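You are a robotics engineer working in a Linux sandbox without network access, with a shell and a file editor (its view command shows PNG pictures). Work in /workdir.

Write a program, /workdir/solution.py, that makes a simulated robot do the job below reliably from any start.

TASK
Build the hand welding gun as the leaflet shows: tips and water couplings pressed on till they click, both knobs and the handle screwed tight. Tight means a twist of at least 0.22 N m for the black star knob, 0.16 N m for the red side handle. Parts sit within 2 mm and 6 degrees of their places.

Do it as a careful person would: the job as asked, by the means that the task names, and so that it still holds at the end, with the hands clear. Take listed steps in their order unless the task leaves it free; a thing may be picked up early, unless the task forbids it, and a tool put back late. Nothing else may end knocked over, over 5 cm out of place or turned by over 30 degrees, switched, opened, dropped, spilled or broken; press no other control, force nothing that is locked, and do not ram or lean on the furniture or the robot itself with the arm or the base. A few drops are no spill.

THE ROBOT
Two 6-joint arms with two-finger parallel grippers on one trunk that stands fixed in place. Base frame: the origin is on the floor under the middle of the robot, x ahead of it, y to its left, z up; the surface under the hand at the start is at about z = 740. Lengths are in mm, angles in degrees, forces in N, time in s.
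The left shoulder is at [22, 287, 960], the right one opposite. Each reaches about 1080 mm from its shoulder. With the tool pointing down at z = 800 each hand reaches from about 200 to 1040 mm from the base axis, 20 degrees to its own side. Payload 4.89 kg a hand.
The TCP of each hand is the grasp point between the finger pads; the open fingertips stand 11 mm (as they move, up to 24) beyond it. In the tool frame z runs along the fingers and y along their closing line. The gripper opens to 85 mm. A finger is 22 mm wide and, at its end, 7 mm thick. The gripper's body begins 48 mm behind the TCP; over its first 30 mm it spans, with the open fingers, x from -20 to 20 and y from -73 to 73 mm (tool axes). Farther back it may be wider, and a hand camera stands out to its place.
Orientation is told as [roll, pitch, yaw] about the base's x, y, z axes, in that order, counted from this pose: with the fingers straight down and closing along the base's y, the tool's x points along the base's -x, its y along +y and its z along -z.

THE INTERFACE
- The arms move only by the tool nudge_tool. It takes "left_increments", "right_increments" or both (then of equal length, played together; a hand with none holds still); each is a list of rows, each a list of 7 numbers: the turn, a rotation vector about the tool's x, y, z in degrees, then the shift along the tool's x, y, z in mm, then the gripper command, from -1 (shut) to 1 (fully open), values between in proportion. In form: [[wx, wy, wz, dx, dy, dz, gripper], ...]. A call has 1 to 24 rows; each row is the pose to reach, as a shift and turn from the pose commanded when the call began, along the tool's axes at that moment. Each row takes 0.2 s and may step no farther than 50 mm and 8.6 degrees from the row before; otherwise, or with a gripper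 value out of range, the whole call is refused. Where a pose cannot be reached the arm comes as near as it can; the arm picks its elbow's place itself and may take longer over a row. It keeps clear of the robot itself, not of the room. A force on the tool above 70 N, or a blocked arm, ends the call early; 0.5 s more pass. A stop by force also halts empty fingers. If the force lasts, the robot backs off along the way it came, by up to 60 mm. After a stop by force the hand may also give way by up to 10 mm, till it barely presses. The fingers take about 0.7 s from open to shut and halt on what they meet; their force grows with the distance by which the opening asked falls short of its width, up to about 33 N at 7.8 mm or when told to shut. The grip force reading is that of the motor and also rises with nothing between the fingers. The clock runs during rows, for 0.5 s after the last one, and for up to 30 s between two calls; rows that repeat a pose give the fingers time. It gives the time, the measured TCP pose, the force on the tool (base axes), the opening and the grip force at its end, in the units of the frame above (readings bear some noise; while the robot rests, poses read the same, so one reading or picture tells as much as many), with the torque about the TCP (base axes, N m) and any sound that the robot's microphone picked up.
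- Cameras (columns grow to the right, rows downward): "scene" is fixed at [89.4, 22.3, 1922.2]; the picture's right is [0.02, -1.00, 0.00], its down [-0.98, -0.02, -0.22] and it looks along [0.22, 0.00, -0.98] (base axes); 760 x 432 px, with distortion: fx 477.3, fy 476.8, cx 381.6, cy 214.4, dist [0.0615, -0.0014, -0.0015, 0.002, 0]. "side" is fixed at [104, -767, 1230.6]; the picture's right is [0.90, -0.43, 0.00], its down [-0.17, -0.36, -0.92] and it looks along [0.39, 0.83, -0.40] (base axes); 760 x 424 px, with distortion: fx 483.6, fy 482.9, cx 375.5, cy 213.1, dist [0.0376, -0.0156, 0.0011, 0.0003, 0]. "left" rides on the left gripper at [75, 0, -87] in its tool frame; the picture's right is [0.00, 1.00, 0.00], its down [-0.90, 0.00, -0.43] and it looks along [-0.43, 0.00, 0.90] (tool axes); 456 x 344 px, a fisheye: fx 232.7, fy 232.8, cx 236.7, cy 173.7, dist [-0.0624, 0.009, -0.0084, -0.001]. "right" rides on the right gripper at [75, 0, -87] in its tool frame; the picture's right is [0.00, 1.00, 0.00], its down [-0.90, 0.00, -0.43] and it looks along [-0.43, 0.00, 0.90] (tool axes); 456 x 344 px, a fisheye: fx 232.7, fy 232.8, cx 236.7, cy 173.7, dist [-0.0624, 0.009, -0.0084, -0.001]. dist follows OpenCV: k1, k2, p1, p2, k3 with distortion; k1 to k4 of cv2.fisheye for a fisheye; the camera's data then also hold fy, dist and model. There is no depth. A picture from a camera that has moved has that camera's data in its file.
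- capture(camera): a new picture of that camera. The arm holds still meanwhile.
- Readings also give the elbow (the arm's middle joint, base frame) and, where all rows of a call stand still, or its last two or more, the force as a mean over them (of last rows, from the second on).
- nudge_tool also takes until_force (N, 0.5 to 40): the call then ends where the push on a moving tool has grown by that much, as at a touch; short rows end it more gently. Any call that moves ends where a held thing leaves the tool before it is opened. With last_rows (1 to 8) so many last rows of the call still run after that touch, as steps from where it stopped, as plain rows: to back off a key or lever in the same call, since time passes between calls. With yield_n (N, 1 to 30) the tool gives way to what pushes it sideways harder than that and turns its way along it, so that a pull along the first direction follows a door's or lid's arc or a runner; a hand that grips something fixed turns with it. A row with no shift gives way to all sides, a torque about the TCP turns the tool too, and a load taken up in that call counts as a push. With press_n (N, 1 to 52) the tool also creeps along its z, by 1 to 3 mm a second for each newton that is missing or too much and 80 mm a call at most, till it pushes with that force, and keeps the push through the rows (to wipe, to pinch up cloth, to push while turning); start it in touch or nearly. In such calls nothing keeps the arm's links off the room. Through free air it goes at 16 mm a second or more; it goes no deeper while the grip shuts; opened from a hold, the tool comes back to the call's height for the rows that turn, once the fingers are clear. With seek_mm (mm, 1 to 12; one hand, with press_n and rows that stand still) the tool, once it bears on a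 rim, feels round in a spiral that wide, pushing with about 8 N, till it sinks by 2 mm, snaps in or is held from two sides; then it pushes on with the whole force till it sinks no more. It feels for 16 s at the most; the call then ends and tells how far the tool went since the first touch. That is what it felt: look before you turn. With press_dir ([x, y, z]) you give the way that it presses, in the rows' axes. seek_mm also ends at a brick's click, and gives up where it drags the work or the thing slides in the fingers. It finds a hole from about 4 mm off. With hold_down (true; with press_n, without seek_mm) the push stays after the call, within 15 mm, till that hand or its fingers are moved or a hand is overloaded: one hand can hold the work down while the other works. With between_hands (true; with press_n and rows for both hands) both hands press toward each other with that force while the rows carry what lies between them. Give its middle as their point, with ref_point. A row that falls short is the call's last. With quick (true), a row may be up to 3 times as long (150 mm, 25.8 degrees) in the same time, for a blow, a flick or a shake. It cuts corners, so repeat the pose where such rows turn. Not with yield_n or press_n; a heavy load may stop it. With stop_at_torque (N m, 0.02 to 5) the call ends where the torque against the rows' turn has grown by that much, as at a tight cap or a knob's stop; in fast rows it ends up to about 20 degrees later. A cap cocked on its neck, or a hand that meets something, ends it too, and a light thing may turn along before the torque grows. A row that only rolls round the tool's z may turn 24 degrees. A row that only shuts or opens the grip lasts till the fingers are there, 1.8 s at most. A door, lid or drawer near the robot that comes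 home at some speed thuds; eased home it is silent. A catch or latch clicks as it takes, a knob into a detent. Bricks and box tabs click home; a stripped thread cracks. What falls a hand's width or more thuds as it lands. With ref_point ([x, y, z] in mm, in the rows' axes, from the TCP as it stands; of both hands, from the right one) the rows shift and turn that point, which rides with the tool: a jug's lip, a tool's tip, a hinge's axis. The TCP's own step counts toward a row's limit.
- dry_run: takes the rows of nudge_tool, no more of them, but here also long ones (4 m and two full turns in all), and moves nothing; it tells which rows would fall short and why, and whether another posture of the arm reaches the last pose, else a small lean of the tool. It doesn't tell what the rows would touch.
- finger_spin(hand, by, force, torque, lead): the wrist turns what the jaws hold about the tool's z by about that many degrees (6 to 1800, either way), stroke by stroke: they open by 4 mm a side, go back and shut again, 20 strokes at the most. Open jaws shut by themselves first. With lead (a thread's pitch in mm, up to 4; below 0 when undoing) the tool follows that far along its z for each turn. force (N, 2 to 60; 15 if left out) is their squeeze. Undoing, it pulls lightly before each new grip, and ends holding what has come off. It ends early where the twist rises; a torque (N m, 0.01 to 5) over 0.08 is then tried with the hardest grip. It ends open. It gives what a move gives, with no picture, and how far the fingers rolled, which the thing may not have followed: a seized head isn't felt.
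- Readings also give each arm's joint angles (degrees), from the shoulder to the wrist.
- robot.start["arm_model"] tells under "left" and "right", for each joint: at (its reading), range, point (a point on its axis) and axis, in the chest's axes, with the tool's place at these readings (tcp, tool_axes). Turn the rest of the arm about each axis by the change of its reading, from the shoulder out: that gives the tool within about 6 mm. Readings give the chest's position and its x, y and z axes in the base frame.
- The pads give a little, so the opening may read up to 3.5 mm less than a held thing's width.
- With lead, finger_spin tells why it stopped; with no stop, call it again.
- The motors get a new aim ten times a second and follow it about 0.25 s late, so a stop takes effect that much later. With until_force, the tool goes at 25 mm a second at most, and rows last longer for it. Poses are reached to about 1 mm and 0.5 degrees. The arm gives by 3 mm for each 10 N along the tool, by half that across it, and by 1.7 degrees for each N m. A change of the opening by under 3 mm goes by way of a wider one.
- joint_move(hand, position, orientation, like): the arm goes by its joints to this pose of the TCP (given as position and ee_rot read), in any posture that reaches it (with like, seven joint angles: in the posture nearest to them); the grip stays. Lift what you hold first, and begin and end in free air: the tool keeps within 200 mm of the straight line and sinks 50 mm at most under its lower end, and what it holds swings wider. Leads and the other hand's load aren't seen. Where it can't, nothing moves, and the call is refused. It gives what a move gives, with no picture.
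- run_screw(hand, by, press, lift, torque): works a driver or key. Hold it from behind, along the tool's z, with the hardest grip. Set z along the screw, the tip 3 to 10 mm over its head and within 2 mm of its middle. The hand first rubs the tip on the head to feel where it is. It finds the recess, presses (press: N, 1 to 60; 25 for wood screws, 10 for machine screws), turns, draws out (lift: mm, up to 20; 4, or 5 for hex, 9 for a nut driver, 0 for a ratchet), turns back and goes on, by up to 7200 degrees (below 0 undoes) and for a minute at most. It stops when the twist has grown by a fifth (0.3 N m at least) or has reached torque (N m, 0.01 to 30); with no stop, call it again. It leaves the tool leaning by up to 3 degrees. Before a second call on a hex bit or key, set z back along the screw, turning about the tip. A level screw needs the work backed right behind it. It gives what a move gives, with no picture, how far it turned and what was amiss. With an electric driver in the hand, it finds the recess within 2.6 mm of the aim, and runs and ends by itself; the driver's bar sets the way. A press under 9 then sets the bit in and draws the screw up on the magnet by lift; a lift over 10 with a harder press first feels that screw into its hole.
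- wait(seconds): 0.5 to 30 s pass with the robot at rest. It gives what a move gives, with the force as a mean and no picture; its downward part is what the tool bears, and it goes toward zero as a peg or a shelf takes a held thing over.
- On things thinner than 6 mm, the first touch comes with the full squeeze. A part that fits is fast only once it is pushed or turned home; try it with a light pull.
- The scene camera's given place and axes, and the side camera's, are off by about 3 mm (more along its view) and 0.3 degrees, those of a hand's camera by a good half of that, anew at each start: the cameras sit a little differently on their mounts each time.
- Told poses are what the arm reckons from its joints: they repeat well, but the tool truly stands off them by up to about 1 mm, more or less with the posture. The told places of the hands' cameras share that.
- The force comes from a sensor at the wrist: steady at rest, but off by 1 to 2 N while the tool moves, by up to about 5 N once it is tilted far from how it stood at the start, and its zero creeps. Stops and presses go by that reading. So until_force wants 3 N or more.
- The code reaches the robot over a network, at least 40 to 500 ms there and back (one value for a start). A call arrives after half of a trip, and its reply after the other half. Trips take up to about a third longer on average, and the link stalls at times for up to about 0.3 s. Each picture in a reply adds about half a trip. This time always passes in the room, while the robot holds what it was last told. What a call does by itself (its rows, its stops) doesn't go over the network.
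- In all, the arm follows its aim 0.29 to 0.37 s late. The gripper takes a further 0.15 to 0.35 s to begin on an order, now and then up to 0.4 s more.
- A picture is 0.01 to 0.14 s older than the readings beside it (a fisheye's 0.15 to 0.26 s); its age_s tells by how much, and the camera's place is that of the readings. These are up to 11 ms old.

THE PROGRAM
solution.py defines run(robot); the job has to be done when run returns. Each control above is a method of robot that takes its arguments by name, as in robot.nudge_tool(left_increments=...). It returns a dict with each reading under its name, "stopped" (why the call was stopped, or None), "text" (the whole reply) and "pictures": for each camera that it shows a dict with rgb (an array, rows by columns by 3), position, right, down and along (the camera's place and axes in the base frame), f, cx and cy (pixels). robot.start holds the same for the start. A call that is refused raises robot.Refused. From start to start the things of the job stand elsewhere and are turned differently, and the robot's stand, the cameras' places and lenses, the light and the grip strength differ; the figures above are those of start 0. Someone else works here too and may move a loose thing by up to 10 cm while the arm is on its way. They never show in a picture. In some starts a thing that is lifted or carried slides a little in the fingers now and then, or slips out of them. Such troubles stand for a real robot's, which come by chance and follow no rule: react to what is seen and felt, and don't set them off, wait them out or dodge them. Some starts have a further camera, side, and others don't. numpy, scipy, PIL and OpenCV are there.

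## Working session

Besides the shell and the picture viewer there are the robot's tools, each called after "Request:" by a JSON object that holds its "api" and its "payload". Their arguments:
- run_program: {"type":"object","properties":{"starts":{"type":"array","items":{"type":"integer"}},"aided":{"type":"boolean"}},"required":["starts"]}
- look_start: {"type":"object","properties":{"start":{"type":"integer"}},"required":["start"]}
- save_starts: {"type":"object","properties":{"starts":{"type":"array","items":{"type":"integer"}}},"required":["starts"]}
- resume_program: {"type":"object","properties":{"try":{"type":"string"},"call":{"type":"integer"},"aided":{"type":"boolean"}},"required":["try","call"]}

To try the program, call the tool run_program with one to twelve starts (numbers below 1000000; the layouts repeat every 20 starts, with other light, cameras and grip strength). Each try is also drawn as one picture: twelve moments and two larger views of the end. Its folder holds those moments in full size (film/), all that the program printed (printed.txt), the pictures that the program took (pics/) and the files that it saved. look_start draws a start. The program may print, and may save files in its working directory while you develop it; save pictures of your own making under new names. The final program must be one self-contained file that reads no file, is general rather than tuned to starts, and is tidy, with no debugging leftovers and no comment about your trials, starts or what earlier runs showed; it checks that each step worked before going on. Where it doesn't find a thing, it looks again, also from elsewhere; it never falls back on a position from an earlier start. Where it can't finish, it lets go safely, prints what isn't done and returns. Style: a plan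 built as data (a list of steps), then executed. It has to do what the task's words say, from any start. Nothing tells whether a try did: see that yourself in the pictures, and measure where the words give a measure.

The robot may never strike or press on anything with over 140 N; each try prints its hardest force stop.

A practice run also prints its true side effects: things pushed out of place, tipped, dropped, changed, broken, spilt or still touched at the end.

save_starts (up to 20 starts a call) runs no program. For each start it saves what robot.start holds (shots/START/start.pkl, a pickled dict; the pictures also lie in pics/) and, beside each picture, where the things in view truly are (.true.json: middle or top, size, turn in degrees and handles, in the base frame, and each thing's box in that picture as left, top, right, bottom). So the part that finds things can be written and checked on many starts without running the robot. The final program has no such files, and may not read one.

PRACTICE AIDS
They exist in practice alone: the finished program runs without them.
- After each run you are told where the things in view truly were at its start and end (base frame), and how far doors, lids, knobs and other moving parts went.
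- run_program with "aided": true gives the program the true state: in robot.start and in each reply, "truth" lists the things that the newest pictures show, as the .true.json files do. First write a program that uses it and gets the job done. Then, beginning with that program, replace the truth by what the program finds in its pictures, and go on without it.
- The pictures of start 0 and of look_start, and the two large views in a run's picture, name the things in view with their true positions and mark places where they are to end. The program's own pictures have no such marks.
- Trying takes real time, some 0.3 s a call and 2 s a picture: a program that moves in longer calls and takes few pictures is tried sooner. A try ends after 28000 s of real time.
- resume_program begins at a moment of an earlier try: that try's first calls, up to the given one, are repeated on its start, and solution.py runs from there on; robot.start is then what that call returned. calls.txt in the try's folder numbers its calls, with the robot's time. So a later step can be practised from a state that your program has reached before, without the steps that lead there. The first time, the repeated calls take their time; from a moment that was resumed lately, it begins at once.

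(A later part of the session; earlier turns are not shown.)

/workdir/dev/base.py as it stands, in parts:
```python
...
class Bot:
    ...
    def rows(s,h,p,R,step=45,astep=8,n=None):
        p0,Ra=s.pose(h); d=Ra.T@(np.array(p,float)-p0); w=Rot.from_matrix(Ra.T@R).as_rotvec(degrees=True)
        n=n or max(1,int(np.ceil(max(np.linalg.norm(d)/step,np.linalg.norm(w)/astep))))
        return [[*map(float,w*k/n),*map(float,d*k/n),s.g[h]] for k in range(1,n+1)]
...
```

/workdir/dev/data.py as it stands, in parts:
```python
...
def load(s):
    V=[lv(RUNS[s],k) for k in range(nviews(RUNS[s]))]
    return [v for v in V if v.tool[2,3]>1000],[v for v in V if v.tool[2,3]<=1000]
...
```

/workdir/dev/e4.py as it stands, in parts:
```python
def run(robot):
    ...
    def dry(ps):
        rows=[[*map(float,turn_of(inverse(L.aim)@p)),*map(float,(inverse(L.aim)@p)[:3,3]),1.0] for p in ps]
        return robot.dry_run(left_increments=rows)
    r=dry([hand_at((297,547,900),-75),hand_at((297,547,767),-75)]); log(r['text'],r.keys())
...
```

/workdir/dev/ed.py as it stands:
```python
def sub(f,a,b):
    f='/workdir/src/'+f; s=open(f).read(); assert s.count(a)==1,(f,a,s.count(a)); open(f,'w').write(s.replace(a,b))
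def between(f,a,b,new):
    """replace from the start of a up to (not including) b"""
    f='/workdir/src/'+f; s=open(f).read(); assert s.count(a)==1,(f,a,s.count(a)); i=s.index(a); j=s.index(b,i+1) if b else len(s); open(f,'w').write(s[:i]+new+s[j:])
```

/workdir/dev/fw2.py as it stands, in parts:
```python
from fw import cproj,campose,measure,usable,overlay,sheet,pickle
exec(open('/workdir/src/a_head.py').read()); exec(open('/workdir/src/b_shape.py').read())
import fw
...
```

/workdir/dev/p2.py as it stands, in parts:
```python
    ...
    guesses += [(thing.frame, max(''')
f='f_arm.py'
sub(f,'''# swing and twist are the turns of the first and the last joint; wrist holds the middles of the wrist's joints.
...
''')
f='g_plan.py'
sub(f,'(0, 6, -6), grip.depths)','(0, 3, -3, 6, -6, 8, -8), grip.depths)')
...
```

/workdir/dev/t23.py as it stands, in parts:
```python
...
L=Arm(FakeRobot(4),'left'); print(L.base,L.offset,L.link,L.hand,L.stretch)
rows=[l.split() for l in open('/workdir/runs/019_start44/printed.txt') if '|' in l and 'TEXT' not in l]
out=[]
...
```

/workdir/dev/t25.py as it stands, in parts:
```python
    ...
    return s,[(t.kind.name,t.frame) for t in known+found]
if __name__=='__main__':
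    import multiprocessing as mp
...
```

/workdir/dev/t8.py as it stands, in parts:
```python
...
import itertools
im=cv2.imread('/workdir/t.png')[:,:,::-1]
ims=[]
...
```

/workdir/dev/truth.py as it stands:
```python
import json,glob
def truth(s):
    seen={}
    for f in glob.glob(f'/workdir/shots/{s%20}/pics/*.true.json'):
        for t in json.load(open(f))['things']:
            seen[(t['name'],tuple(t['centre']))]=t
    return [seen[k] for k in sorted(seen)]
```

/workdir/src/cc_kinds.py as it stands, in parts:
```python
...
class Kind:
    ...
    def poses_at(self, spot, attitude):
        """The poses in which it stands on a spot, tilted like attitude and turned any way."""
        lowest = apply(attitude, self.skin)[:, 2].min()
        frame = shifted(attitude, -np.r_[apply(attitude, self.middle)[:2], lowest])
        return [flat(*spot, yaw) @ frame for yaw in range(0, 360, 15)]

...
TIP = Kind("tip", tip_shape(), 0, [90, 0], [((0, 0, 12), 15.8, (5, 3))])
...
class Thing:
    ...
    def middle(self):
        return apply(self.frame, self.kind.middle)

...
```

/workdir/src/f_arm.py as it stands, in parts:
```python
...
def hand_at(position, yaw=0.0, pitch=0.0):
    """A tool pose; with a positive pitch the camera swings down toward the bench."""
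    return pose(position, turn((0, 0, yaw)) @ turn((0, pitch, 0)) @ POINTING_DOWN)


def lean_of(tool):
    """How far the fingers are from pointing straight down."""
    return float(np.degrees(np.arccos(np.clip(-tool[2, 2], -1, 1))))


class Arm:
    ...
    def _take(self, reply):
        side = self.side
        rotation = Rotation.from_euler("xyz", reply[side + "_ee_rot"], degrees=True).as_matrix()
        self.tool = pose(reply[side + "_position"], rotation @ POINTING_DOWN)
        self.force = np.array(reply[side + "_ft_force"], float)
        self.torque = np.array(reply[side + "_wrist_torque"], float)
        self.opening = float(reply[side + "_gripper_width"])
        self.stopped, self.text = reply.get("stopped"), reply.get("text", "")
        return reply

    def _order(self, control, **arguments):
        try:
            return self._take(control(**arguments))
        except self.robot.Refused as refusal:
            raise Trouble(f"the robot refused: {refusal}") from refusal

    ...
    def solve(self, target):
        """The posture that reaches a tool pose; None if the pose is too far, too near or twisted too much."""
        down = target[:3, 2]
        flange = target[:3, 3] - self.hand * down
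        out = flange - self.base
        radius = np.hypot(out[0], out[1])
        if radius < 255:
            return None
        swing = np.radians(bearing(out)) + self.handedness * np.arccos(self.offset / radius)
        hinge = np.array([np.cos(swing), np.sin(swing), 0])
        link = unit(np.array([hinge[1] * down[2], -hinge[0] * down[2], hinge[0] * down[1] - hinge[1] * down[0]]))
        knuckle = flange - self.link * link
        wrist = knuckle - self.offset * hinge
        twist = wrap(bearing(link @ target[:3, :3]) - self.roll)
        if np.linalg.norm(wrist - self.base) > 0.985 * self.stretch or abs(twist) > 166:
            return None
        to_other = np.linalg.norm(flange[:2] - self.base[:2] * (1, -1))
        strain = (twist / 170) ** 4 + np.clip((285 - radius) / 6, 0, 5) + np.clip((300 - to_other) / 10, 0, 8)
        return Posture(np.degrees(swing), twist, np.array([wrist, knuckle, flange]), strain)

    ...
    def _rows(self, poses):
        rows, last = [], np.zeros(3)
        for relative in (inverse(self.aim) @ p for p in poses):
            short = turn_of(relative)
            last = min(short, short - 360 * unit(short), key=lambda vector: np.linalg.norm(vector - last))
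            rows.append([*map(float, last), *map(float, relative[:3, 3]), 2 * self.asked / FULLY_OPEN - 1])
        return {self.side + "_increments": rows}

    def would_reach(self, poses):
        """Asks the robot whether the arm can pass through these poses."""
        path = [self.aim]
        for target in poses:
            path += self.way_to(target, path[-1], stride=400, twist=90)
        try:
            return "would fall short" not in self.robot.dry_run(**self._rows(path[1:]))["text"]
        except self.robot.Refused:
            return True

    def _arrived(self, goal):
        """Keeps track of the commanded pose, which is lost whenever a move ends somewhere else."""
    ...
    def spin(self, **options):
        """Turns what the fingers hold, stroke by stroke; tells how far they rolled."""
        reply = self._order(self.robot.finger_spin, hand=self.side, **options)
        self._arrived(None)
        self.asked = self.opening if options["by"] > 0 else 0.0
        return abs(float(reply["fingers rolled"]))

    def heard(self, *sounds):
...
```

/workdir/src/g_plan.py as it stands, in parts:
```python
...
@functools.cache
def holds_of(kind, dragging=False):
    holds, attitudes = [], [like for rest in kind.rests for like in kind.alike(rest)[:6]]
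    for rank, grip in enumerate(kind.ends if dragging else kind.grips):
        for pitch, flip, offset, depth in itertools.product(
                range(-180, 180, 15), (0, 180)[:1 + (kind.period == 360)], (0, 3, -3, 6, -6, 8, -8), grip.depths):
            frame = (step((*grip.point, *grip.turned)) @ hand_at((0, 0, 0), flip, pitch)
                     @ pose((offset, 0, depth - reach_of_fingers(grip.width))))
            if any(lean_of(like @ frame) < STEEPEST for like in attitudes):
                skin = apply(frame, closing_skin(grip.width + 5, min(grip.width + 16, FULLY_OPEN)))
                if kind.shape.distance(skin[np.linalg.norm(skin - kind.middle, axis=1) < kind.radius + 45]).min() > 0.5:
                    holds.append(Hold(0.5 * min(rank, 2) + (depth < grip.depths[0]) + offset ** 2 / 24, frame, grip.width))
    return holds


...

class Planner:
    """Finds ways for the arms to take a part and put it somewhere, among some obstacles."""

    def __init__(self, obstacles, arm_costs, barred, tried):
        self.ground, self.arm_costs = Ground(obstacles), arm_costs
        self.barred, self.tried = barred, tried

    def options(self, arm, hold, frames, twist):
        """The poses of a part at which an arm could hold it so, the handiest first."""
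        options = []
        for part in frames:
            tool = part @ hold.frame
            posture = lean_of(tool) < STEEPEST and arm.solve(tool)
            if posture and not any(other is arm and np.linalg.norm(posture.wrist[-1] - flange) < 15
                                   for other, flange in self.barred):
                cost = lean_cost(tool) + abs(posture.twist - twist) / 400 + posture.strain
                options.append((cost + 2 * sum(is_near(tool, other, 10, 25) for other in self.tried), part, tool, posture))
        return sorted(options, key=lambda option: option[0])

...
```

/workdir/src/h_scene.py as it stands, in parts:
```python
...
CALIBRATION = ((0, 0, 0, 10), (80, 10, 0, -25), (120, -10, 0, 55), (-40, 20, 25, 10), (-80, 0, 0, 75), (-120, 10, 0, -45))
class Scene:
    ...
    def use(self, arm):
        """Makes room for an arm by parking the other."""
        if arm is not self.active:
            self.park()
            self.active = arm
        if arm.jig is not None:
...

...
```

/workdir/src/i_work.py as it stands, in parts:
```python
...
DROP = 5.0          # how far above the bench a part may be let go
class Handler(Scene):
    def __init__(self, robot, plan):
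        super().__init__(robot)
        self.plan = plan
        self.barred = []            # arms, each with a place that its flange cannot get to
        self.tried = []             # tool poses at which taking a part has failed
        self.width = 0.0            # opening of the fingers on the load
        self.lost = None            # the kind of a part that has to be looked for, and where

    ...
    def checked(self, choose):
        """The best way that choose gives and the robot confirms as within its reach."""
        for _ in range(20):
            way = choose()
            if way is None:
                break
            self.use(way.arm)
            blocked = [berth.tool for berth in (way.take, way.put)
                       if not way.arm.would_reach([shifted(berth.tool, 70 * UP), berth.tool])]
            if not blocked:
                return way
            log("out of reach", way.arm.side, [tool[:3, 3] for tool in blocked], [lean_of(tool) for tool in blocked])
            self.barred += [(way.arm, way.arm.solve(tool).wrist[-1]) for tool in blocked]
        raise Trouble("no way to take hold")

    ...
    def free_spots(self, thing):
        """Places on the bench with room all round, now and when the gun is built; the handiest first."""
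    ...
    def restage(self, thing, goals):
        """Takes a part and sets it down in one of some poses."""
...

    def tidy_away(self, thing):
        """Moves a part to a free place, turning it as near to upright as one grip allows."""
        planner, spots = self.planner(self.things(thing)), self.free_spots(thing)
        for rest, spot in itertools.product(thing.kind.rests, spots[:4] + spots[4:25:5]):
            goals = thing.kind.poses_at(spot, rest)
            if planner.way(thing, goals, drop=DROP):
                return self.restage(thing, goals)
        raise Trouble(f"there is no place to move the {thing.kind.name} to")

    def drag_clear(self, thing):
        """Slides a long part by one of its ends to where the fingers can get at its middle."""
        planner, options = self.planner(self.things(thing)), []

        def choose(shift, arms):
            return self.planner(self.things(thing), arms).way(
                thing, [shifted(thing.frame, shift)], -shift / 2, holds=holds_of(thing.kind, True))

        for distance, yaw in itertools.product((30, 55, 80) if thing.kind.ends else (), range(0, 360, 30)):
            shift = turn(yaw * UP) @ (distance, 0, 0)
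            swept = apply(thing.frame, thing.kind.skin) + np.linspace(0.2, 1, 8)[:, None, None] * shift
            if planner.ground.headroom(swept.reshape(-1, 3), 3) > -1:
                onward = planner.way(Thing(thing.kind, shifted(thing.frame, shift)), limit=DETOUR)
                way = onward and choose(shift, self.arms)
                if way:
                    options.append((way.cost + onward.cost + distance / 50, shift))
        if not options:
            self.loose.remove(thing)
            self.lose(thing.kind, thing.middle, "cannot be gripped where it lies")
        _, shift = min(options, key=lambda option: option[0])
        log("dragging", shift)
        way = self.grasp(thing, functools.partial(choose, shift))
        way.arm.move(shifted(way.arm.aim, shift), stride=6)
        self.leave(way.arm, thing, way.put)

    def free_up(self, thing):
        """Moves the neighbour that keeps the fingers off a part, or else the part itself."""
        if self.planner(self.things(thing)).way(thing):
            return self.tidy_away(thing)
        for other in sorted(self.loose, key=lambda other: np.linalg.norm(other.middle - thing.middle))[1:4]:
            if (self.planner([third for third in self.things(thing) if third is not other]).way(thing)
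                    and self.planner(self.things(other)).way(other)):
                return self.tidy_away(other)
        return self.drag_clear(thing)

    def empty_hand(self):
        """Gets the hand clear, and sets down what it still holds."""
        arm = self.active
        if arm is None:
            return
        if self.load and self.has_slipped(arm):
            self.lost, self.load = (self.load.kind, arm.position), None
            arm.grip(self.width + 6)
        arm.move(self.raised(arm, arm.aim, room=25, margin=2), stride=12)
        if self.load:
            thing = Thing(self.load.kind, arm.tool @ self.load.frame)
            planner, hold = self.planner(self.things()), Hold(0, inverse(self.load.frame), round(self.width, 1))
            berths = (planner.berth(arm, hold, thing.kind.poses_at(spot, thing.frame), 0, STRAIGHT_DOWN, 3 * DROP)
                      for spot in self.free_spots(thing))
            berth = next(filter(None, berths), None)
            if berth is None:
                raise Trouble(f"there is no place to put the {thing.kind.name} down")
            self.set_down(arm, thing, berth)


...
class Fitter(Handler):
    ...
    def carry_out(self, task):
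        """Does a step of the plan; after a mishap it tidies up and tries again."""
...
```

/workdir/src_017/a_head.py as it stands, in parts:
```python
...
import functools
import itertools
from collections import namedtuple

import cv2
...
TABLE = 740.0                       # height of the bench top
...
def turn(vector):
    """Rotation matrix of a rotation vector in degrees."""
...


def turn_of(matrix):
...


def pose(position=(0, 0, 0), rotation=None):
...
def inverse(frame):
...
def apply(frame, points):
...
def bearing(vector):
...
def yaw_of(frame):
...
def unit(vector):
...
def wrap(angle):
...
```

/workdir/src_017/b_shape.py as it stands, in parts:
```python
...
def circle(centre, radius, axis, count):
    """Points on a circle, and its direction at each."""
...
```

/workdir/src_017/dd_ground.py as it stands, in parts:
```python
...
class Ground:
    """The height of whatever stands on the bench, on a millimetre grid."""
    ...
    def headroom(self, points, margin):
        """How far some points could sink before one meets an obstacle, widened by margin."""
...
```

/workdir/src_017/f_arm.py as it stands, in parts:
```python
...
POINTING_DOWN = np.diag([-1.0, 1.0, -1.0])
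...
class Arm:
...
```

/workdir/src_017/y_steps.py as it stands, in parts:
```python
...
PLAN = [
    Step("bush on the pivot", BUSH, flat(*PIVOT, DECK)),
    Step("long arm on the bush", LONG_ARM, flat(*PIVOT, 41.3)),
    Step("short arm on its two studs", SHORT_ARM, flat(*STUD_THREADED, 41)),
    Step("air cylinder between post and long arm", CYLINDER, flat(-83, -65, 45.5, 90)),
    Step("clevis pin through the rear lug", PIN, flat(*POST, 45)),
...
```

```bash
cd /workdir/dev; python3 - <<'E'
from ed import *
sub('f_arm.py','''        reply = self._order(self.robot.finger_spin, hand=self.side, **options)
        self._arrived(None)
        self.asked = self.opening if options["by"] > 0 else 0.0
        return abs(float(reply["fingers rolled"]))
''','''        self._order(self.robot.finger_spin, hand=self.side, **options)
        self._arrived(None)
        self.asked = self.opening if options["by"] > 0 else 0.0
        return sum(map(float, re.findall(r"fingers rolled: -?([\\d.]+)", self.text)))
''')
sub('f_arm.py','''        self.stopped, self.text = reply.get("stopped"), reply.get("text", "")
        return reply
''','''        self.stopped, self.text = reply.get("stopped"), reply.get("text", "")
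''')
sub('f_arm.py','            return self._take(control(**arguments))','            self._take(control(**arguments))')
sub('a_head.py','import itertools\n','import itertools\nimport re\n')
E
time python3 t25.py 2>&1 | cut -c1-260
```

```text
8:20 28s 23 leaf [ 29. 180.] -0 0.22 [] ['blue co 0.17', 'red cou 0.19', 'star kn 0.20'] []
8:21 31s 23 leaf [-132.  176.] 5 0.28 [] ['blue co 0.14', 'star kn 0.18', 'clevis  0.18'] []
9:22 28s 23 leaf [-114.  125.] 4 0.29 [] ['blue co 0.16', 'flanged 0.20', 'star kn 0.25'] []
9:23 33s 23 leaf [ 13. 149.] 2 0.29 [] ['blue co 0.14', 'flanged 0.16', 'star kn 0.21'] []
9:24 30s 23 leaf [-93. 162.] -2 0.28 [] ['blue co 0.16', 'flanged 0.17', 'star kn 0.19'] []
9:25 27s 23 leaf [ 39. 157.] 6 0.26 [] ['blue co 0.11', 'star kn 0.15', 'flanged 0.16'] []
9:26 24s 23 leaf [-40. 173.] 4 0.30 [] ['blue co 0.21', 'air cyl 0.22', 'star kn 0.23'] []
9:27 30s 23 leaf [-19. 177.] -0 0.26 [] ['blue co 0.15', 'star kn 0.16', 'star kn 0.20'] [('blue coupling', np.float64(0.0))]
9:28 28s 23 leaf [ 67. 136.] -13 0.26 [] ['blue co 0.11', 'star kn 0.15', 'flanged 0.16'] []
9:31 27s 23 leaf [ -9. 121.] -1 0.28 [] ['blue co 0.16', 'red cou 0.20', 'flanged 0.22'] []
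9:35 27s 23 leaf [ 14. 182.] -12 0.27 ['MISS air cylinder 4', 'MISS clevis pin 4', 'MISS copper gun tip 6', 'MISS copper gun tip 4', 'MISS copper shunt 5', 'MISS nylon spacer 4', 'MISS short copper arm 5', 'MISS steel collar 4', 'MISS yellow side plate 4'] ['b
9:36 31s 23 leaf [ 10. 147.] 0 0.22 [] ['steel c 0.11', 'blue co 0.12', 'air cyl 0.14'] []
9:38 30s 23 leaf [-139.  184.] 10 0.24 [] ['clevis  0.19', 'air cyl 0.20', 'clevis  0.21'] []
9:39 29s 23 leaf [-132.  142.] -1 0.26 [] ['blue co 0.15', 'flanged 0.18', 'nylon s 0.19'] []
17:40 27s 23 leaf [ 24. 183.] -1 0.26 [] ['tip 0.17', 'blue co 0.18', 'red cou 0.19'] []
17:41 24s 23 leaf [-130.  177.] 5 0.33 [] ['blue co 0.17', 'star kn 0.22', 'air cyl 0.23'] []
17:44 24s 23 leaf [-96. 162.] -2 0.27 [] ['blue co 0.16', 'flanged 0.16', 'star kn 0.19'] []
17:45 25s 23 leaf [ 41. 158.] 6 0.27 [] ['blue co 0.13', 'flanged 0.15', 'star kn 0.19'] []
17:46 32s 23 leaf [-38. 174.] 4 0.27 [] ['blue co 0.14', 'clevis  0.16', 'clevis  0.18'] []
17:47 23s 23 leaf [-15. 179.] -0 0.30 [] ['blue co 0.15', 'red cou 0.21', 'star kn 0.21'] [('blue coupling', np.float64(0.0))]
17:48 27s 23 leaf [ 64. 135.] -13 0.23 [] ['blue co 0.15', 'star kn 0.17', 'red cou 0.19'] []
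17:49 32s 23 leaf [-91. 193.] 6 0.28 [] ['blue co 0.16', 'star kn 0.22', 'flanged 0.22'] []
17:50 28s 23 leaf [ 34. 159.] 4 0.24 [] ['blue co 0.11', 'red cou 0.16', 'steel c 0.19'] []
17:55 28s 23 leaf [  8. 180.] -12 0.27 [] ['blue co 0.14', 'star kn 0.20', 'nylon s 0.20'] [('red coupling', np.float64(0.0))]
real	5m42.150s
user	10m50.358s
sys	0m6.030s
```

```bash
cd /workdir/dev; ls ../shots; cat > mock.py <<'E'
"""kinematic mock: checks the program's logic and planning, no vision"""
import lib
from lib import *
G=vars(lib)
KINDS={k.name:k for k in G.values() if isinstance(k,Kind)}
W=pickle.load(open('/workdir/dev/worlds.pkl','rb'))
LOG=[]
def log(*a): LOG.append(' '.join(str(np.round(x,1)) if isinstance(x,(float,np.ndarray)) else str(x) for x in a))
G['log']=log; G['six']=lambda *a:0
class Mock:
    class Refused(Exception): pass
    def __init__(s,k):
        s.start=pickle.load(open(f'/workdir/shots/{k%20}/start.pkl','rb')); s.state=dict(s.start); s.tool={}; s.rows=0; s.calls=0; s.hits=[]
        for side in ('left','right'):
            s.tool[side]=pose(s.start[side+'_position'],Rotation.from_euler('xyz',s.start[side+'_ee_rot'],degrees=True).as_matrix()@POINTING_DOWN)
    def reply(s,side,text='',stopped=None):
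        s.calls+=1
        s.state[side+'_position']=s.tool[side][:3,3].copy(); s.state[side+'_ee_rot']=Rotation.from_matrix(s.tool[side][:3,:3]@POINTING_DOWN).as_euler('xyz',degrees=True)
        return dict(s.state,text=text,stopped=stopped)
    def nudge_tool(s,**k):
        side='left' if 'left_increments' in k else 'right'; rows=np.array(k[side+'_increments']); assert 1<=len(rows)<=24
        arm=s.f.arms[side=='right']; last=np.eye(4); s.rows+=len(rows); t0=s.tool[side]
        for r in rows:
            p=pose(r[3:6],turn(r[:3])); d=inverse(last)@p; last=p
            assert np.linalg.norm(d[:3,3])<=50 and np.linalg.norm(turn_of(d))<=8.6,(d,)
            if not arm.solve(t0@p): s.hits.append(('unsolved',side,(t0@p)[:3,3].round(),round(lean_of(t0@p))))
        s.tool[side]=t0@last
        want=(rows[-1,6]+1)/2*85
        s.state[side+'_gripper_width']=max(want,s.width) if want<1 else want
        return s.reply(side,'heard: snap' if k.get('press_n',0)>=12 else '')
    def dry_run(s,**k):
        side='left' if 'left_increments' in k else 'right'; arm=s.f.arms[side=='right']; bad=False
        for r in np.array(k[side+'_increments']):
            t=s.tool[side]@pose(r[3:6],turn(r[:3])); fl=t[:3,3]-arm.hand*t[:3,2]
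            bad|=np.linalg.norm((fl-arm.base)[:2])<265 or np.linalg.norm(fl[:2]-arm.base[:2]*(1,-1))<280
        return dict(text='would fall short' if bad else 'ok')
    def finger_spin(s,hand,**k):
        return s.reply(hand,'fingers rolled: 1110.0 strokes: 7','the twist at the wrist rose to the torque asked for')
class MF(Fitter):
    def __init__(s,k,world=None):
        r=Mock(k); super().__init__(r,PLAN); r.f=s; s.r=r; r.width=0
        things=[Thing(KINDS[n],f.copy()) for n,f in (world or W[k])]
        s.jig=things[0]; s.fixed=[t for t in things[1:] if not t.kind.grips]; s.loose=[t for t in things if t.kind.grips]
        for arm in s.arms:
            tools=[hand_at((*s.jig.middle[:2]+(x,y),TABLE+150)+turn((0,0,yaw))@(15+3*pitch,0,0),yaw,pitch) for yaw,pitch,x,y in CALIBRATION]
            arm.jig=s.jig.frame if sum(bool(arm.solve(t)) for t in tools)>=4 else None
        s.active=s.arms[1]; s.use(s.arms[0]); s.gone=[]
    def check_on(s,thing,view): return True
    def look_over(s,thing,choose):
        way=super().look_over(thing,choose); s.r.width=way.hold.width; s.last=thing; return way
    def search(s,kind,near=None): raise AssertionError('search '+kind.name)
    def gauge(s,arm,view): pass
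    def is_seated(s,*a): return True
Arm.look=lambda s:None
G['refit']=lambda thing,*a:(thing.frame,0.8)
G['fit']=lambda shape,guess,*a:(guess,0.8)
def brief():
    o=[]
    for l in LOG:
        w=l.split()
        if l.startswith('way'):
            n=[float(x) for x in w[-6:]]
            if n[0]>4 or w[-7]=='right': o.append(f"{' '.join(w[1:-7])[:9]}:{w[-7][0]}{n[0]:.0f}/l{n[4]:.0f}")
        elif l.startswith(('TROUBLE','detour','dragging','uncover')): o.append(l[:70])
        elif l.startswith('out of'): o.append('OOR')
    LOG.clear(); return '; '.join(o)
def whole(k):
    t0=time.time(); f=MF(k); slow=[]
    try:
        for task in PLAN:
            t1=time.time(); f.carry_out(task)
            if time.time()-t1>15: slow.append((task.name[:12],round(time.time()-t1)))
        res='OK'
    except Trouble as e: res=f'FAILED {task.name} {e}'
    except Exception:
        import traceback; res=f'CRASH {task.name} '+traceback.format_exc()[-600:]
    print(k,res,f'{time.time()-t0:.0f}s rows {f.r.rows}',slow,brief(),'UNSOLVED' if f.r.hits else '',len(f.r.hits),f.r.hits[:2],flush=True)
if __name__=='__main__':
    import multiprocessing as mp
    ks=[int(a) for a in sys.argv[1:]] or list({k%20:k for k in W}.values())
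    with mp.Pool(2) as p: p.map(whole,ks,1)
E
time python3 mock.py 2>&1 | cut -c1-700
```

```text
0
1
10
11
12
13
14
15
16
17
18
19
2
3
4
5
6
7
8
9
Still running in the background as job /tmp/bash_jobs.1000/e469510dc59b (pid 8951).
```

```bash
cat /tmp/bash_jobs.1000/e469510dc59b/stdout | tail -n +21; ps aux | grep mock | head
```

```text
agent     9492  0.0  0.0   4320  2684 ?        S    18:52   0:00 grep mock
```

```bash
pkill -f mock.py; sleep 1; cat /tmp/bash_jobs.1000/e469510dc59b/stdout | tail -n +21
```

```text
40 OK 114s rows 1343 [] nylon spa:l5/l15; red coupl:r5/l15; blue coup:r0/l0  0 []
41 OK 116s rows 1393 [('long arm on ', 18)] uncovering star knob; shunt:l6/l15; blue coup:r1/l0  0 []
23 OK 127s rows 1293 [('collar on th', 16)] clevis pi:l4/l15; steel col:l5/l15  0 []
22 OK 139s rows 1336 [('air cylinder', 46)] detour inf None; dragging [27.5 47.6  0. ]; red coupl:r1/l0; blue coup:r0/l0  0 []
45 OK 101s rows 1385 [] flanged b:r3/l0; long arm:r0/l0; steel col:r1/l0; nylon spa:r0/l0; nylon spa:r0/l0; nylon spa:r0/l0; side plat:r0/l0; star knob:r0/l0; star knob:r0/l0; tip:r3/l0; tip:r3/l0; side hand:r0/l0; red coupl:r0/l0; blue coup:r0/l0  0 []
44 OK 114s rows 1380 [] detour inf 12.3; long arm:l12/l30; OOR; OOR; TROUBLE no way to take hold; detour 12.4 None; star knob:r3/l15; star knob:r0/l0; tip:r3/l0; tip:r4/l0; side hand:r0/l0; red coupl:r0/l0; blue coup:r0/l0  0 []
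47 OK 112s rows 1356 [('knob on the ', 15)] detour 13.3 None; star knob:l4/l0; detour 23.3 19.5; blue coup:l20/l30  0 []
46 OK 114s rows 1427 [] flanged b:r4/l0; OOR; OOR; long arm:l13/l30; steel col:l4/l15  0 []
48 OK 98s rows 1261 []   0 []
31 OK 101s rows 1289 [] blue coup:r1/l0  0 []
55 OK 83s rows 1349 [] detour inf 20.4; red coupl:l20/l30  0 []
38 OK 85s rows 1294 [] long arm:l8/l15  0 []
36 OK 175s rows 1378 [('air cylinder', 85)] OOR; OOR; OOR; OOR; OOR; OOR; OOR; OOR; OOR; OOR; TROUBLE no way to take hold; detour 24.6 None; OOR; OOR; OOR; OOR; OOR; TROUBLE no way to take hold; detour inf None; dragging [ -0. -80.   0.]; air cylin:l5/l15; clevis pi:l5/l15  0 []
39 FAILED long arm on the bush there is no place to move the long arm to 69s rows 157 [] flanged b:r3/l0; OOR; OOR; OOR; OOR; OOR; TROUBLE no way to take hold; detour inf None; TROUBLE there is no place to move the long arm to; detour inf None; TROUBLE there is no place to move the long arm to; detour inf None; TROUBLE there is no place to move the long arm to; detour inf None; TROUBLE there is no place to move the long arm to; detour inf None; TROUBLE there is no place to move the long arm to; detour inf None; TROUBLE there is no place to move the long arm to; detour inf None; TROUBLE there is no place to move the long arm to; detour inf None; TROUBLE there is no place to move the long arm 
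```

```bash
cd /workdir; cat dev/e8.py; wc runs/019_start44/*.txt; head -c 5000 runs/019_start44/printed.txt; grep -v '^  #' runs/019_start44/log.txt | cut -c1-330 | head -40
```

```text
import re
def run(robot):
    sc=Scene(robot); L,R=sc.arms
    def ask(arm,t):
        path=[arm.aim]
        for target in (shifted(t,70*UP),t): path+=arm.way_to(target,path[-1],stride=400,twist=90)
        try: txt=robot.dry_run(**arm._rows(path[1:]))['text']
        except robot.Refused as e: return 'REF',str(e)
        if 'would fall short' not in txt: return '.',''
        return ('A' if 'other arm' in txt else 'J' if 'at its end' in txt else 'S'),txt
    seen=set()
    def note(c,txt):
        k=re.sub(r'[-0-9.]+','#',txt)
        if txt and k not in seen: seen.add(k); print('   TEXT',txt[:400].replace('\n',' '))
    sc.active=R; sc.park()
    for park,yaw in (((200,720),0),((60,760),30),((-80,720),60),((330,900),0)):
        sc.travel(L,hand_at((*park,SURVEY_HEIGHT),yaw)); sc.active=None
        print('park',park,L.position,L.text.split('left_joint angles')[1][:60].replace('\n',' '))
        for x in (270,300,330):
            row=''
            for y in (300,380,460,540):
                for yw in (-90,90):
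                    t=hand_at((x,y,770),yw); c,txt=ask(R,t); note(c,txt); row+=c+('' if R.solve(t) else '?')
                row+=' '
            print(x,row)
    sc.travel(L,hand_at((400,420,SURVEY_HEIGHT)))
    for x in (270,300,330):
      for y in (340,380,440,500):
        row=''
        for yw in (-90,90):
            for p in (-45,-30,-15,0,15,30,45):
                t=hand_at((x,y,770),yw,p); c,txt=ask(L,t); note(c,txt); row+=c+('+' if L.solve(t) else '-')+' '
            row+='| '
        print(x,y,row)
 270 1080 5039 runs/019_start44/calls.txt
   8  156  851 runs/019_start44/log.txt
  37  708 3167 runs/019_start44/printed.txt
 315 1944 9057 total
park (200, 720) [ 200.3  720.  1040. ] : [-88.8, -25.8, 0.0, 124.7, 99.0, 90.0, -88.8] left_elbow: 
   TEXT right hand would fall short: row 3, 4 (row 3: the arm would meet the other arm; short by 56.0 mm and 5.0 degrees; no clear posture reaches the last pose from here; it does with the tool turned by [0.0, 15.0, 0.0] degrees about the base axes)
   TEXT right hand would fall short: row 4, 5 (row 4: the arm would meet the other arm; short by 326.0 mm and 21.0 degrees; no clear posture reaches the last pose from here)
270 AA AA AA A?A? 
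300 .. AA AA A?A? 
330 .. AA A?A? A?A? 
park (60, 760) [  60.4  759.8 1040. ] : [-113.4, -24.3, 0.0, 123.9, 99.7, 89.7, -83.4] left_elbow:
270 .. AA AA A?A? 
300 .. .. AA A?A? 
   TEXT right hand would fall short: row 5 (row 5: the arm would meet the other arm; short by 31.0 mm and 0.0 degrees; no clear posture reaches the last pose from here; it does with the tool turned by [15.0, 0.0, 0.0] degrees about the base axes)
330 .. .. A?A? A?A? 
park (-80, 720) [ -80.8  719.5 1040.2] : [-139.0, -25.8, 0.0, 124.7, 99.0, 90.0, -78.8] left_elbow:
270 .. .. AA A?A? 
   TEXT right hand would fall short: row 4 (row 4: the arm would meet the other arm; short by 21.0 mm and 1.0 degrees; another posture of the arm reaches the last pose)
300 .. .. AA A?A? 
   TEXT right hand would fall short: row 4, 5 (row 4: joint 3 at its end (1 is at the shoulder); short by 83.0 mm and 5.0 degrees; no clear posture reaches the last pose from here)
330 .. .. .?.? J?J? 
park (330, 900) [ 330.8  899.8 1039.3] : [-74.7, 7.6, 0.0, 97.1, 104.5, 90.0, -74.8] left_elbow: [8
270 AA AA AA A?A? 
300 .. AA AA A?A? 
330 .. AA A?A? A?A? 
   TEXT left hand would fall short: row 2, 3 (row 2: the arm would meet the robot's body; short by 110.0 mm and 44.0 degrees; no clear posture reaches the last pose from here; it does with the tool turned by [0.0, 11.0, -11.0] degrees about the base axes)
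   TEXT left hand would fall short: row 2, 3 (row 2: the arm would meet the robot's body; short by 84.0 mm and 32.0 degrees; another posture of the arm reaches the last pose)
   TEXT left hand would fall short: row 3 (row 3: the arm would meet the robot's body; short by 55.0 mm and 0.0 degrees; no clear posture reaches the last pose from here; it does with the tool turned by [0.0, 14.0, 4.0] degrees about the base axes)
270 340 S- S- S- S- S- .- .- | .- .- S- S- S- S- S- | 
270 380 S- S- S- S- S- S- .- | .- S- S- S- S- S- S- | 
   TEXT left hand would fall short: row 3 (row 3: the arm would meet the robot's body; short by 64.0 mm and 0.0 degrees; another posture of the arm reaches the last pose)
270 440 S- S- S- S- S- S- S- | S- S- S- S- S- S- .- | 
270 500 .+ .- S- S- S- S- S- | S- S- S- S- S- .- .+ | 
300 340 S- S- S- S- .- .- .+ | .+ .- .- S- S- S- S- | 
300 380 S- S- S- S- S- .- .+ | .+ .- S- S- S- S- .- | 
300 440 .- .- S- S- S- S- S- | S- S- S- S- S- .- .- | 
300 500 .+ .- .- S- S- S- S+ | S+ S- S- S- .- .- .+ | 
330 340 .- .- S- .- .+ .+ .+ | .+ .+ .+ .- S- .- .- | 
330 380 .- .- S- .- .- .+ .+ | .+ .+ .- .- S- .- .- | 
330 440 .+ .- .- S- S- .- .+ | .+ .- S- S- .- .- .+ | 
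330 500 .+ .+ .+ .- S- S+ .+ | .+ S+ S- .- .+ .+ .+ | 
```

```bash
cd /workdir/dev; cat > t27.py <<'E'
from mock import *
for k in sorted(W,key=lambda k:k%20):
    f=MF(k); o=[]
    for t in f.loose:
        r=min(np.linalg.norm((t.middle-a.base)[:2]) for a in f.arms)
        if r<300: o.append(f'{t.kind.name} {t.middle[:2].round()} r{r:.0f} yaw{yaw_of(t.frame):.0f}')
    print(k%20,f.jig.frame[:2,3].round(),o)
print([a.base for a in f.arms],f.arms[0].hand,f.arms[0].offset,f.arms[0].link,f.arms[0].stretch)
E
python3 t27.py; python3 truth.py 2>/dev/null | head; cat truth.py
```

```text
0 [496. 170.] ['long arm [286. 561.] r266 yaw-75', 'nylon spacer [274. 331.] r232 yaw0']
0 [496. 170.] ['long arm [288. 561.] r268 yaw-75', 'nylon spacer [276. 330.] r234 yaw0']
1 [545. 221.] ['long arm [318. 503.] r271 yaw-88']
1 [545. 221.] ['long arm [315. 503.] r269 yaw-88']
2 [545. 121.] []
3 [546. 220.] ['clevis pin [300. 330.] r256 yaw0']
4 [496. 170.] ['long arm [288. 410.] r228 yaw-84', 'star knob [ 276. -269.] r264 yaw-13']
4 [496. 170.] ['long arm [287. 409.] r228 yaw-84', 'star knob [ 277. -269.] r265 yaw-14']
5 [596.  71.] []
5 [596.  71.] []
6 [496.  71.] ['long arm [296. 477.] r243 yaw-86', 'flanged bush [ 289. -261.] r279 yaw0']
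6 [496.  71.] ['long arm [297. 477.] r243 yaw-86', 'flanged bush [ 288. -259.] r279 yaw0']
7 [546. 220.] ['long arm [331. 464.] r274 yaw-91', 'steel collar [306. 262.] r292 yaw0']
7 [546. 220.] ['long arm [331. 463.] r275 yaw-91', 'steel collar [307. 262.] r293 yaw0']
8 [546. 220.] ['long arm [333. 514.] r289 yaw-92']
8 [546. 220.] ['long arm [335. 514.] r290 yaw-92']
9 [695. 171.] []
10 [546. 220.] ['long arm [317. 570.] r298 yaw-91']
11 [546. 220.] ['air cylinder [327. 332.] r281 yaw45']
15 [745. 221.] []
15 [745. 221.] []
16 [496. 220.] ['long arm [310. 565.] r289 yaw-89', 'air cylinder [286. 349.] r237 yaw-89']
18 [496. 220.] ['long arm [263. 560.] r247 yaw-86']
19 [496. 170.] ['long arm [268. 436.] r208 yaw-97', 'steel collar [256. 196.] r297 yaw0']
[array([ 60.1, 420. , 959.8]), array([  60.1, -420. ,  959.8])] 142.10030716788808 -134.0070128991265 -99.92545848247393 817.0255991105905
import json,glob
def truth(s):
    seen={}
    for f in glob.glob(f'/workdir/shots/{s%20}/pics/*.true.json'):
        for t in json.load(open(f))['things']:
            seen[(t['name'],tuple(t['centre']))]=t
    return [seen[k] for k in sorted(seen)]
```

```bash
cd /workdir/dev; cat > t28.py <<'E'
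from mock import *
import re
f=MF(44); L=f.arms[0]
def post(self,target):
    down = target[:3, 2]; flange = target[:3, 3] - self.hand * down; out = flange - self.base; radius = np.hypot(out[0], out[1])
    swing = np.radians(bearing(out)) + self.handedness * np.arccos(self.offset / radius)
    hinge = np.array([np.cos(swing), np.sin(swing), 0])
    link = unit(np.array([hinge[1] * down[2], -hinge[0] * down[2], hinge[0] * down[1] - hinge[1] * down[0]]))
    knuckle = flange - self.link * link; wrist = knuckle - self.offset * hinge
    return radius,np.hypot(*(wrist-self.base)[:2]),wrist[2],np.hypot(*(knuckle-self.base)[:2]),wrap(bearing(link @ target[:3, :3]) - self.roll),np.linalg.norm(wrist-self.base)
R=[]
for l in open('/workdir/runs/019_start44/printed.txt'):
    w=l.replace('|','').split()
    if len(w)==16 and w[0].isdigit():
        for c,(yw,p) in zip(w[2:],itertools.product((-90,90),(-45,-30,-15,0,15,30,45))):
            R.append((c[0]=='.',*post(L,hand_at((int(w[0]),int(w[1]),770),yw,p)),p,yw))
R=np.array(R)
import cv2
im=np.full((600,1200,3),255,np.uint8)
for r in R:
    col=(0,160,0) if r[0] else (0,0,255)
    cv2.circle(im,(int((r[2]-40)*3),int(600-(r[3]-780)*3)),3,col,-1)
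    cv2.circle(im,(600+int((r[1]-200)*4),int(600-(r[3]-780)*3)),3,col,-1)
cv2.imwrite('/workdir/t.png',im)
for r in R[np.argsort(R[:,2])]:
    if 105<r[2]<160 and r[-1]<0: print(r.round())
E
python3 t28.py
```

```text
[   0.  244.  106.  889.  171. -135.  127.   15.  -90.]
[   0.  245.  108.  872.  172. -114.  139.   30.  -90.]
[   0.  242.  108.  928.  172. -135.  113.  -30.  -90.]
[   0.  247.  109.  926.  173. -137.  114.  -15.  -90.]
[   0.  241.  110.  827.  174. -128.  173.   45.  -90.]
[   0.  252.  114.  900.  176. -105.  128.   15.  -90.]
[  1. 253. 114. 873. 176. -88. 143.  45. -90.]
[   0.  253.  115.  912.  176. -140.  124.    0.  -90.]
[   0.  253.  115.  912.  176. -104.  124.    0.  -90.]
[   0.  241.  115.  923.  177. -138.  121.  -45.  -90.]
[   0.  253.  117.  848.  178. -109.  162.   45.  -90.]
[  1. 259. 121. 897. 181. -85. 137.  30. -90.]
[   0.  242.  127.  937.  185. -160.  129.  -45.  -90.]
[   0.  248.  127.  929.  185. -146.  131.  -45.  -90.]
[   1.  257.  128.  934.  185. -146.  131.  -30.  -90.]
[  1. 265. 128. 887. 186. -96. 147.  30. -90.]
[  1. 267. 131. 905. 187. -94. 142.  15. -90.]
[   1.  259.  133.  940.  189. -160.  134.  -30.  -90.]
[   1.  267.  133.  929.  189. -147.  137.  -15.  -90.]
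[   0.  271.  135.  912.  191. -124.  144.    0.  -90.]
[   0.  270.  135.  920.  191. -120.  141.  -15.  -90.]
[   0.  271.  136.  895.  191. -117.  150.   15.  -90.]
[   1.  273.  138.  912.  192. -111.  146.    0.  -90.]
[   1.  270.  138.  919.  192. -121.  144.  -30.  -90.]
[   0.  274.  139.  916.  193. -111.  146.  -15.  -90.]
[   0.  270.  139.  864.  193. -125.  169.   30.  -90.]
[   0.  274.  140.  891.  194. -129.  156.   15.  -90.]
[   1.  275.  142.  875.  195. -111.  165.   30.  -90.]
[   1.  272.  142.  925.  195. -130.  146.  -30.  -90.]
[   1.  276.  143.  924.  196. -132.  147.  -15.  -90.]
[   1.  271.  144.  831.  196. -124.  193.   45.  -90.]
[  1. 278. 144. 873. 197. -88. 168.  45. -90.]
[  1. 277. 144. 890. 197. -74. 160.  45. -90.]
[   1.  281.  147.  901.  199. -103.  158.   15.  -90.]
[   1.  282.  148.  912.  200. -135.  155.    0.  -90.]
[   1.  282.  148.  912.  200. -102.  155.    0.  -90.]
[   1.  271.  148.  919.  200. -134.  154.  -45.  -90.]
[   1.  282.  150.  850.  201. -106.  186.   45.  -90.]
[  1. 284. 150. 897. 201. -85. 163.  30. -90.]
[   1.  268.  156.  934.  206. -155.  158.  -45.  -90.]
[   1.  277.  159.  925.  208. -141.  162.  -45.  -90.]
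[   1.  285.  159.  931.  208. -141.  162.  -30.  -90.]
[  1. 292. 160. 888. 208. -96. 175.  30. -90.]
```

```bash
cd /workdir/dev; python3 - <<'E'
s=open('t28.py').read()
s=s.replace("return radius,np.hypot(*(wrist-self.base)[:2]),wrist[2],","return (*(wrist-self.base),*(knuckle-self.base),*(flange-self.base))#")
s=s[:s.index('im=np.full')]+'''
im=np.full((500,1500,3),255,np.uint8)
for r in R:
    col=(0,160,0) if r[0] else (0,0,255)
    for k in range(3):
        cv2.circle(im,(int(500*k+250-r[2+3*k]*(1.5 if k==0 else 1.1)),int(490-r[1+3*k]*(2.2 if k==0 else 1.5))),3,col,-1)
cv2.imwrite('/workdir/t.png',im)
'''
exec(s)
E
```

```text
(no output)
```

View /workdir/t.png

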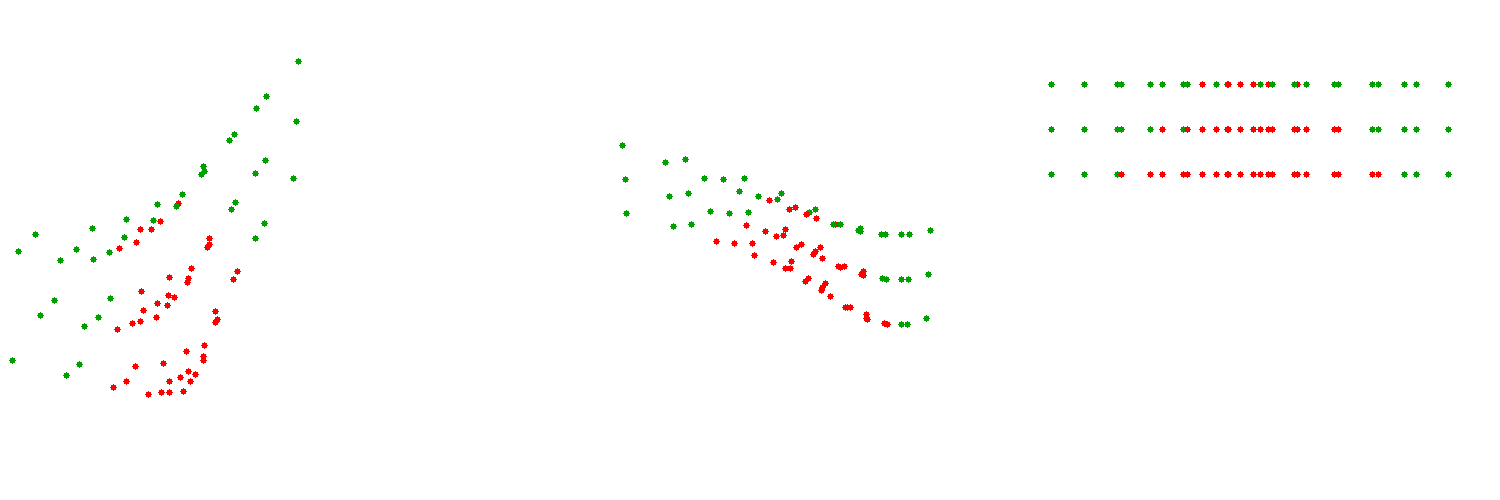

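```bash
cd /workdir/dev; python3 - <<'E'
s=open('t28.py').read()
s=s.replace("return radius,np.hypot(*(wrist-self.base)[:2]),wrist[2],","return (*(wrist-self.base),*(knuckle-self.base),*(flange-self.base))#")
s=s[:s.index('im=np.full')]
exec(s)
x,y=R[:,7],R[:,8]; r=np.hypot(x,y); best=[]
for k in (.5,.6,.7,.8,.9):
  for c in range(270,330,2):
    for r0 in (238,242,246,250):
      room=np.maximum(r-276,np.minimum(r-r0,x+k*abs(y)-c))
      best.append((((room>=0)!=(R[:,0]>0)).sum(),((room>=0)&(R[:,0]==0)).sum(),k,c,r0))
print(sorted(best)[:8],len(R))
E
```

```text
[(np.int64(12), np.int64(0), 0.7, 302, 238), (np.int64(12), np.int64(0), 0.7, 302, 242), (np.int64(12), np.int64(0), 0.7, 302, 246), (np.int64(12), np.int64(0), 0.7, 302, 250), (np.int64(12), np.int64(0), 0.8, 306, 246), (np.int64(12), np.int64(0), 0.8, 306, 250), (np.int64(12), np.int64(0), 0.8, 308, 238), (np.int64(12), np.int64(0), 0.8, 308, 242)] 168
```

```bash
cd /workdir/dev; python3 - <<'E'
from ed import *
sub('f_arm.py','''        if radius < 255:
            return None
''','''        room = max(radius - 274, min(radius - 241, out[0] + 0.7 * abs(out[1]) - 297))      # from the arm's pedestal
        if room < 0:
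            return None
''')
sub('f_arm.py','''np.clip((285 - radius) / 6, 0, 5) + np.clip((300 - to_other) / 10, 0, 8)''','''max(10 - room, 0) / 3 + max(300 - to_other, 0) / 10''')
sub('g_plan.py','''            if posture and not any(other is arm and np.linalg.norm(posture.wrist[-1] - flange) < 15
                                   for other, flange in self.barred):
''','''            if posture and not any(other is arm and is_like(posture, bad) for other, bad in self.barred):
''')
sub('g_plan.py','''class Planner:''','''def is_like(posture, other):
    """Whether a posture is next to another, or near it and yet more strained."""
    return np.linalg.norm(posture.wrist[-1] - other.wrist[-1]) < (60 if posture.strain > other.strain > 1 else 15)


class Planner:''')
sub('i_work.py','way.arm.solve(tool).wrist[-1]) for','way.arm.solve(tool)) for')
sub('i_work.py','# arms, each with a place that its flange cannot get to','# arms, each with a posture that it cannot take')
between('i_work.py','    def tidy_away','    def drag_clear','''    def tidy_away(self, thing):
        """Moves a part to a free place, as near to upright as one grip allows; tells whether it could."""
        planner, spots = self.planner(self.things(thing)), self.free_spots(thing)
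        if planner.way(thing):
            for rest, spot in itertools.product(thing.kind.rests, spots[:4] + spots[4:25:5]):
                goals = thing.kind.poses_at(spot, rest)
                if planner.way(thing, goals, drop=DROP):
                    self.restage(thing, goals)
                    return True
        return False

''')
between('i_work.py','        """Moves the neighbour that keeps','    def empty_hand','''        """Moves a part that is hard to get at, or else the neighbour that keeps the fingers off it."""
        if self.tidy_away(thing):
            return
        for other in sorted(self.loose, key=lambda other: np.linalg.norm(other.middle - thing.middle))[1:4]:
            if self.planner([third for third in self.things(thing) if third is not other]).way(thing) and self.tidy_away(other):
                return
        self.drag_clear(thing)

''')
s=open('mock.py').read()
s=s.replace("bad|=np.linalg.norm((fl-arm.base)[:2])<265 or","o=fl-arm.base; r=np.hypot(*o[:2]); bad|=max(r-276,min(r-246,o[0]+.7*abs(o[1])-302))<0 or")
s=s.replace("for task in PLAN:\n","for task in PLAN[:int(os.environ.get('N',20))]:\n").replace("import lib\n","import lib,os\n")
open('mock.py','w').write(s)
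E
time N=4 python3 mock.py 39 36 44 46 38 40 41 50 > o.txt 2>&1; cut -c1-600 o.txt
```

```text
36 OK 32s rows 323 [] air cylin:l6/l15  0 []
39 OK 34s rows 401 [] flanged b:r3/l0; OOR; OOR; OOR; long arm:l18/l45  0 []
44 OK 27s rows 324 [] OOR; long arm:l10/l30  0 []
46 OK 29s rows 403 [] flanged b:r3/l0; OOR; OOR; long arm:l10/l30  0 []
38 OK 24s rows 311 [] OOR; long arm:l4/l15  0 []
40 OK 26s rows 309 []   0 []
41 OK 30s rows 375 [] uncovering star knob  0 []
50 OK 26s rows 302 [] air cylin:l5/l0  0 []
real	1m56.213s
user	3m44.311s
sys	0m2.916s
```

```bash
cd /workdir/dev; cat > t29.py <<'E'
from mock import *
def case(a):
    k,i,rest,seed=a; rng=np.random.default_rng(seed); f=MF(k); t0=time.time()
    for task in PLAN[:i]:
        f.loose.remove(next(t for t in f.loose if t.kind is task.kind)); f.mounted.append((task.kind,task.seat))
    task=PLAN[i]; same=[t for t in f.loose if t.kind is task.kind]; t=same[0]
    for o in same[1:]: f.loose.remove(o)
    g=Ground(f.things(t))
    for _ in range(50):
        fr=t.kind.poses_at(np.r_[t.middle[:2]+rng.uniform(-25,25,2)*(1+_/10+2*(t.kind is TIP)),TABLE],t.kind.rests[rest])[rng.integers(24)]
        if g.headroom(apply(fr,t.kind.skin),1)>-0.5: break
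    t.frame=fr
    try: f.carry_out(task); res='OK'
    except Trouble as e: res=f'FAILED {e}'
    except Exception:
        import traceback; res=f'CRASH '+traceback.format_exc()[-600:]
    print(k,t.kind.name,'rest',rest,res,f'{time.time()-t0:.0f}s',brief()[:330],f.r.hits[:1],flush=True)
if __name__=='__main__':
    import multiprocessing as mp
    C=[(k,i,r,k+i) for i in (0,5,8,11,14,16,17,19) for r in range(1,len(PLAN[i].kind.rests)) for k in (40,45)]+[(k,16,0,k) for k in (40,45)]
    with mp.Pool(2) as p: p.map(case,C,1)
E
timeout 570 python3 t29.py > o.txt 2>&1; cat o.txt
```

```text
(no output)
```

```bash
cd /workdir/dev; pkill -f t29.py; cat > t30.py <<'E'
from t29 import *
import cProfile,pstats,signal
def h(*a): raise KeyboardInterrupt
signal.signal(signal.SIGALRM,h); signal.alarm(int(sys.argv[4]))
p=cProfile.Profile()
try: p.runcall(case,(int(sys.argv[1]),int(sys.argv[2]),int(sys.argv[3]),int(sys.argv[1])+int(sys.argv[2])))
except KeyboardInterrupt: print(LOG)
pstats.Stats(p).sort_stats('cumtime').print_stats(18)
E
python3 t30.py 40 0 1 100 | cut -c1-200; python3 -c "
from mock import *
for k in KINDS.values():
    if k.grips: print(k.name,len(holds_of(k)))"
```

```text
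['detour inf None', 'way flanged bush right 2.7 0.5 0.6 0.6 6.0 45.8', 'between [0. 0. 0.] 0.8', 'held flanged bush [0.2588, 0.0, -0.9659, 2.8978, 0.0, 1.0, 0.0, 0.0, 0.9659, 0.0, 0.2588, 15.7828]', '
         27507314 function calls (27503028 primitive calls) in 96.872 seconds

   Ordered by: cumulative time
   List reduced from 344 to 18 due to restriction <18>

   ncalls  tottime  percall  cumtime  percall filename:lineno(function)
        2    0.000    0.000  173.444   86.722 /workdir/src/i_work.py:353(mount)
        1    0.000    0.000  100.001  100.001 /workdir/src/i_work.py:368(carry_out)
        2    0.005    0.002   97.674   48.837 /workdir/src/i_work.py:246(make_handy)
        6    0.009    0.001   87.780   14.630 /workdir/src/i_work.py:227(detour)
      338    0.287    0.001   82.159    0.243 /workdir/src/g_plan.py:108(way)
      139    0.010    0.000   65.877    0.474 /workdir/src/i_work.py:217(way_to_seat)
    31652    1.624    0.000   61.147    0.002 /workdir/src/g_plan.py:85(berth)
   154750   13.146    0.000   39.534    0.000 /workdir/src/dd_ground.py:29(headroom)
        5    0.001    0.000   23.851    4.770 /workdir/src/i_work.py:176(free_up)
        5    0.002    0.000   23.850    4.770 /workdir/src/i_work.py:140(tidy_away)
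      169   19.617    0.116   19.617    0.116 {dilate}
581160/576910    0.558    0.000   19.040    0.000 {built-in method builtins.min}
    32153    0.197    0.000   18.378    0.001 {built-in method builtins.sorted}
   145678    0.118    0.000   18.124    0.000 /workdir/src/g_plan.py:117(<genexpr>)
   145340    0.154    0.000   18.005    0.000 /workdir/src/g_plan.py:112(least)
   282085    0.294    0.000   17.999    0.000 {built-in method builtins.sum}
   433870    0.322    0.000   17.673    0.000 /workdir/src/g_plan.py:114(<genexpr>)
  1691787    6.026    0.000   16.816    0.000 /workdir/src/f_arm.py:23(lean_of)


flanged bush 430
long arm 389
short arm 740
air cylinder 636
clevis pin 478
shunt 712
steel collar 588
nylon spacer 294
side plate 204
star knob 672
tip 294
side handle 270
red coupling 294
blue coupling 294
```

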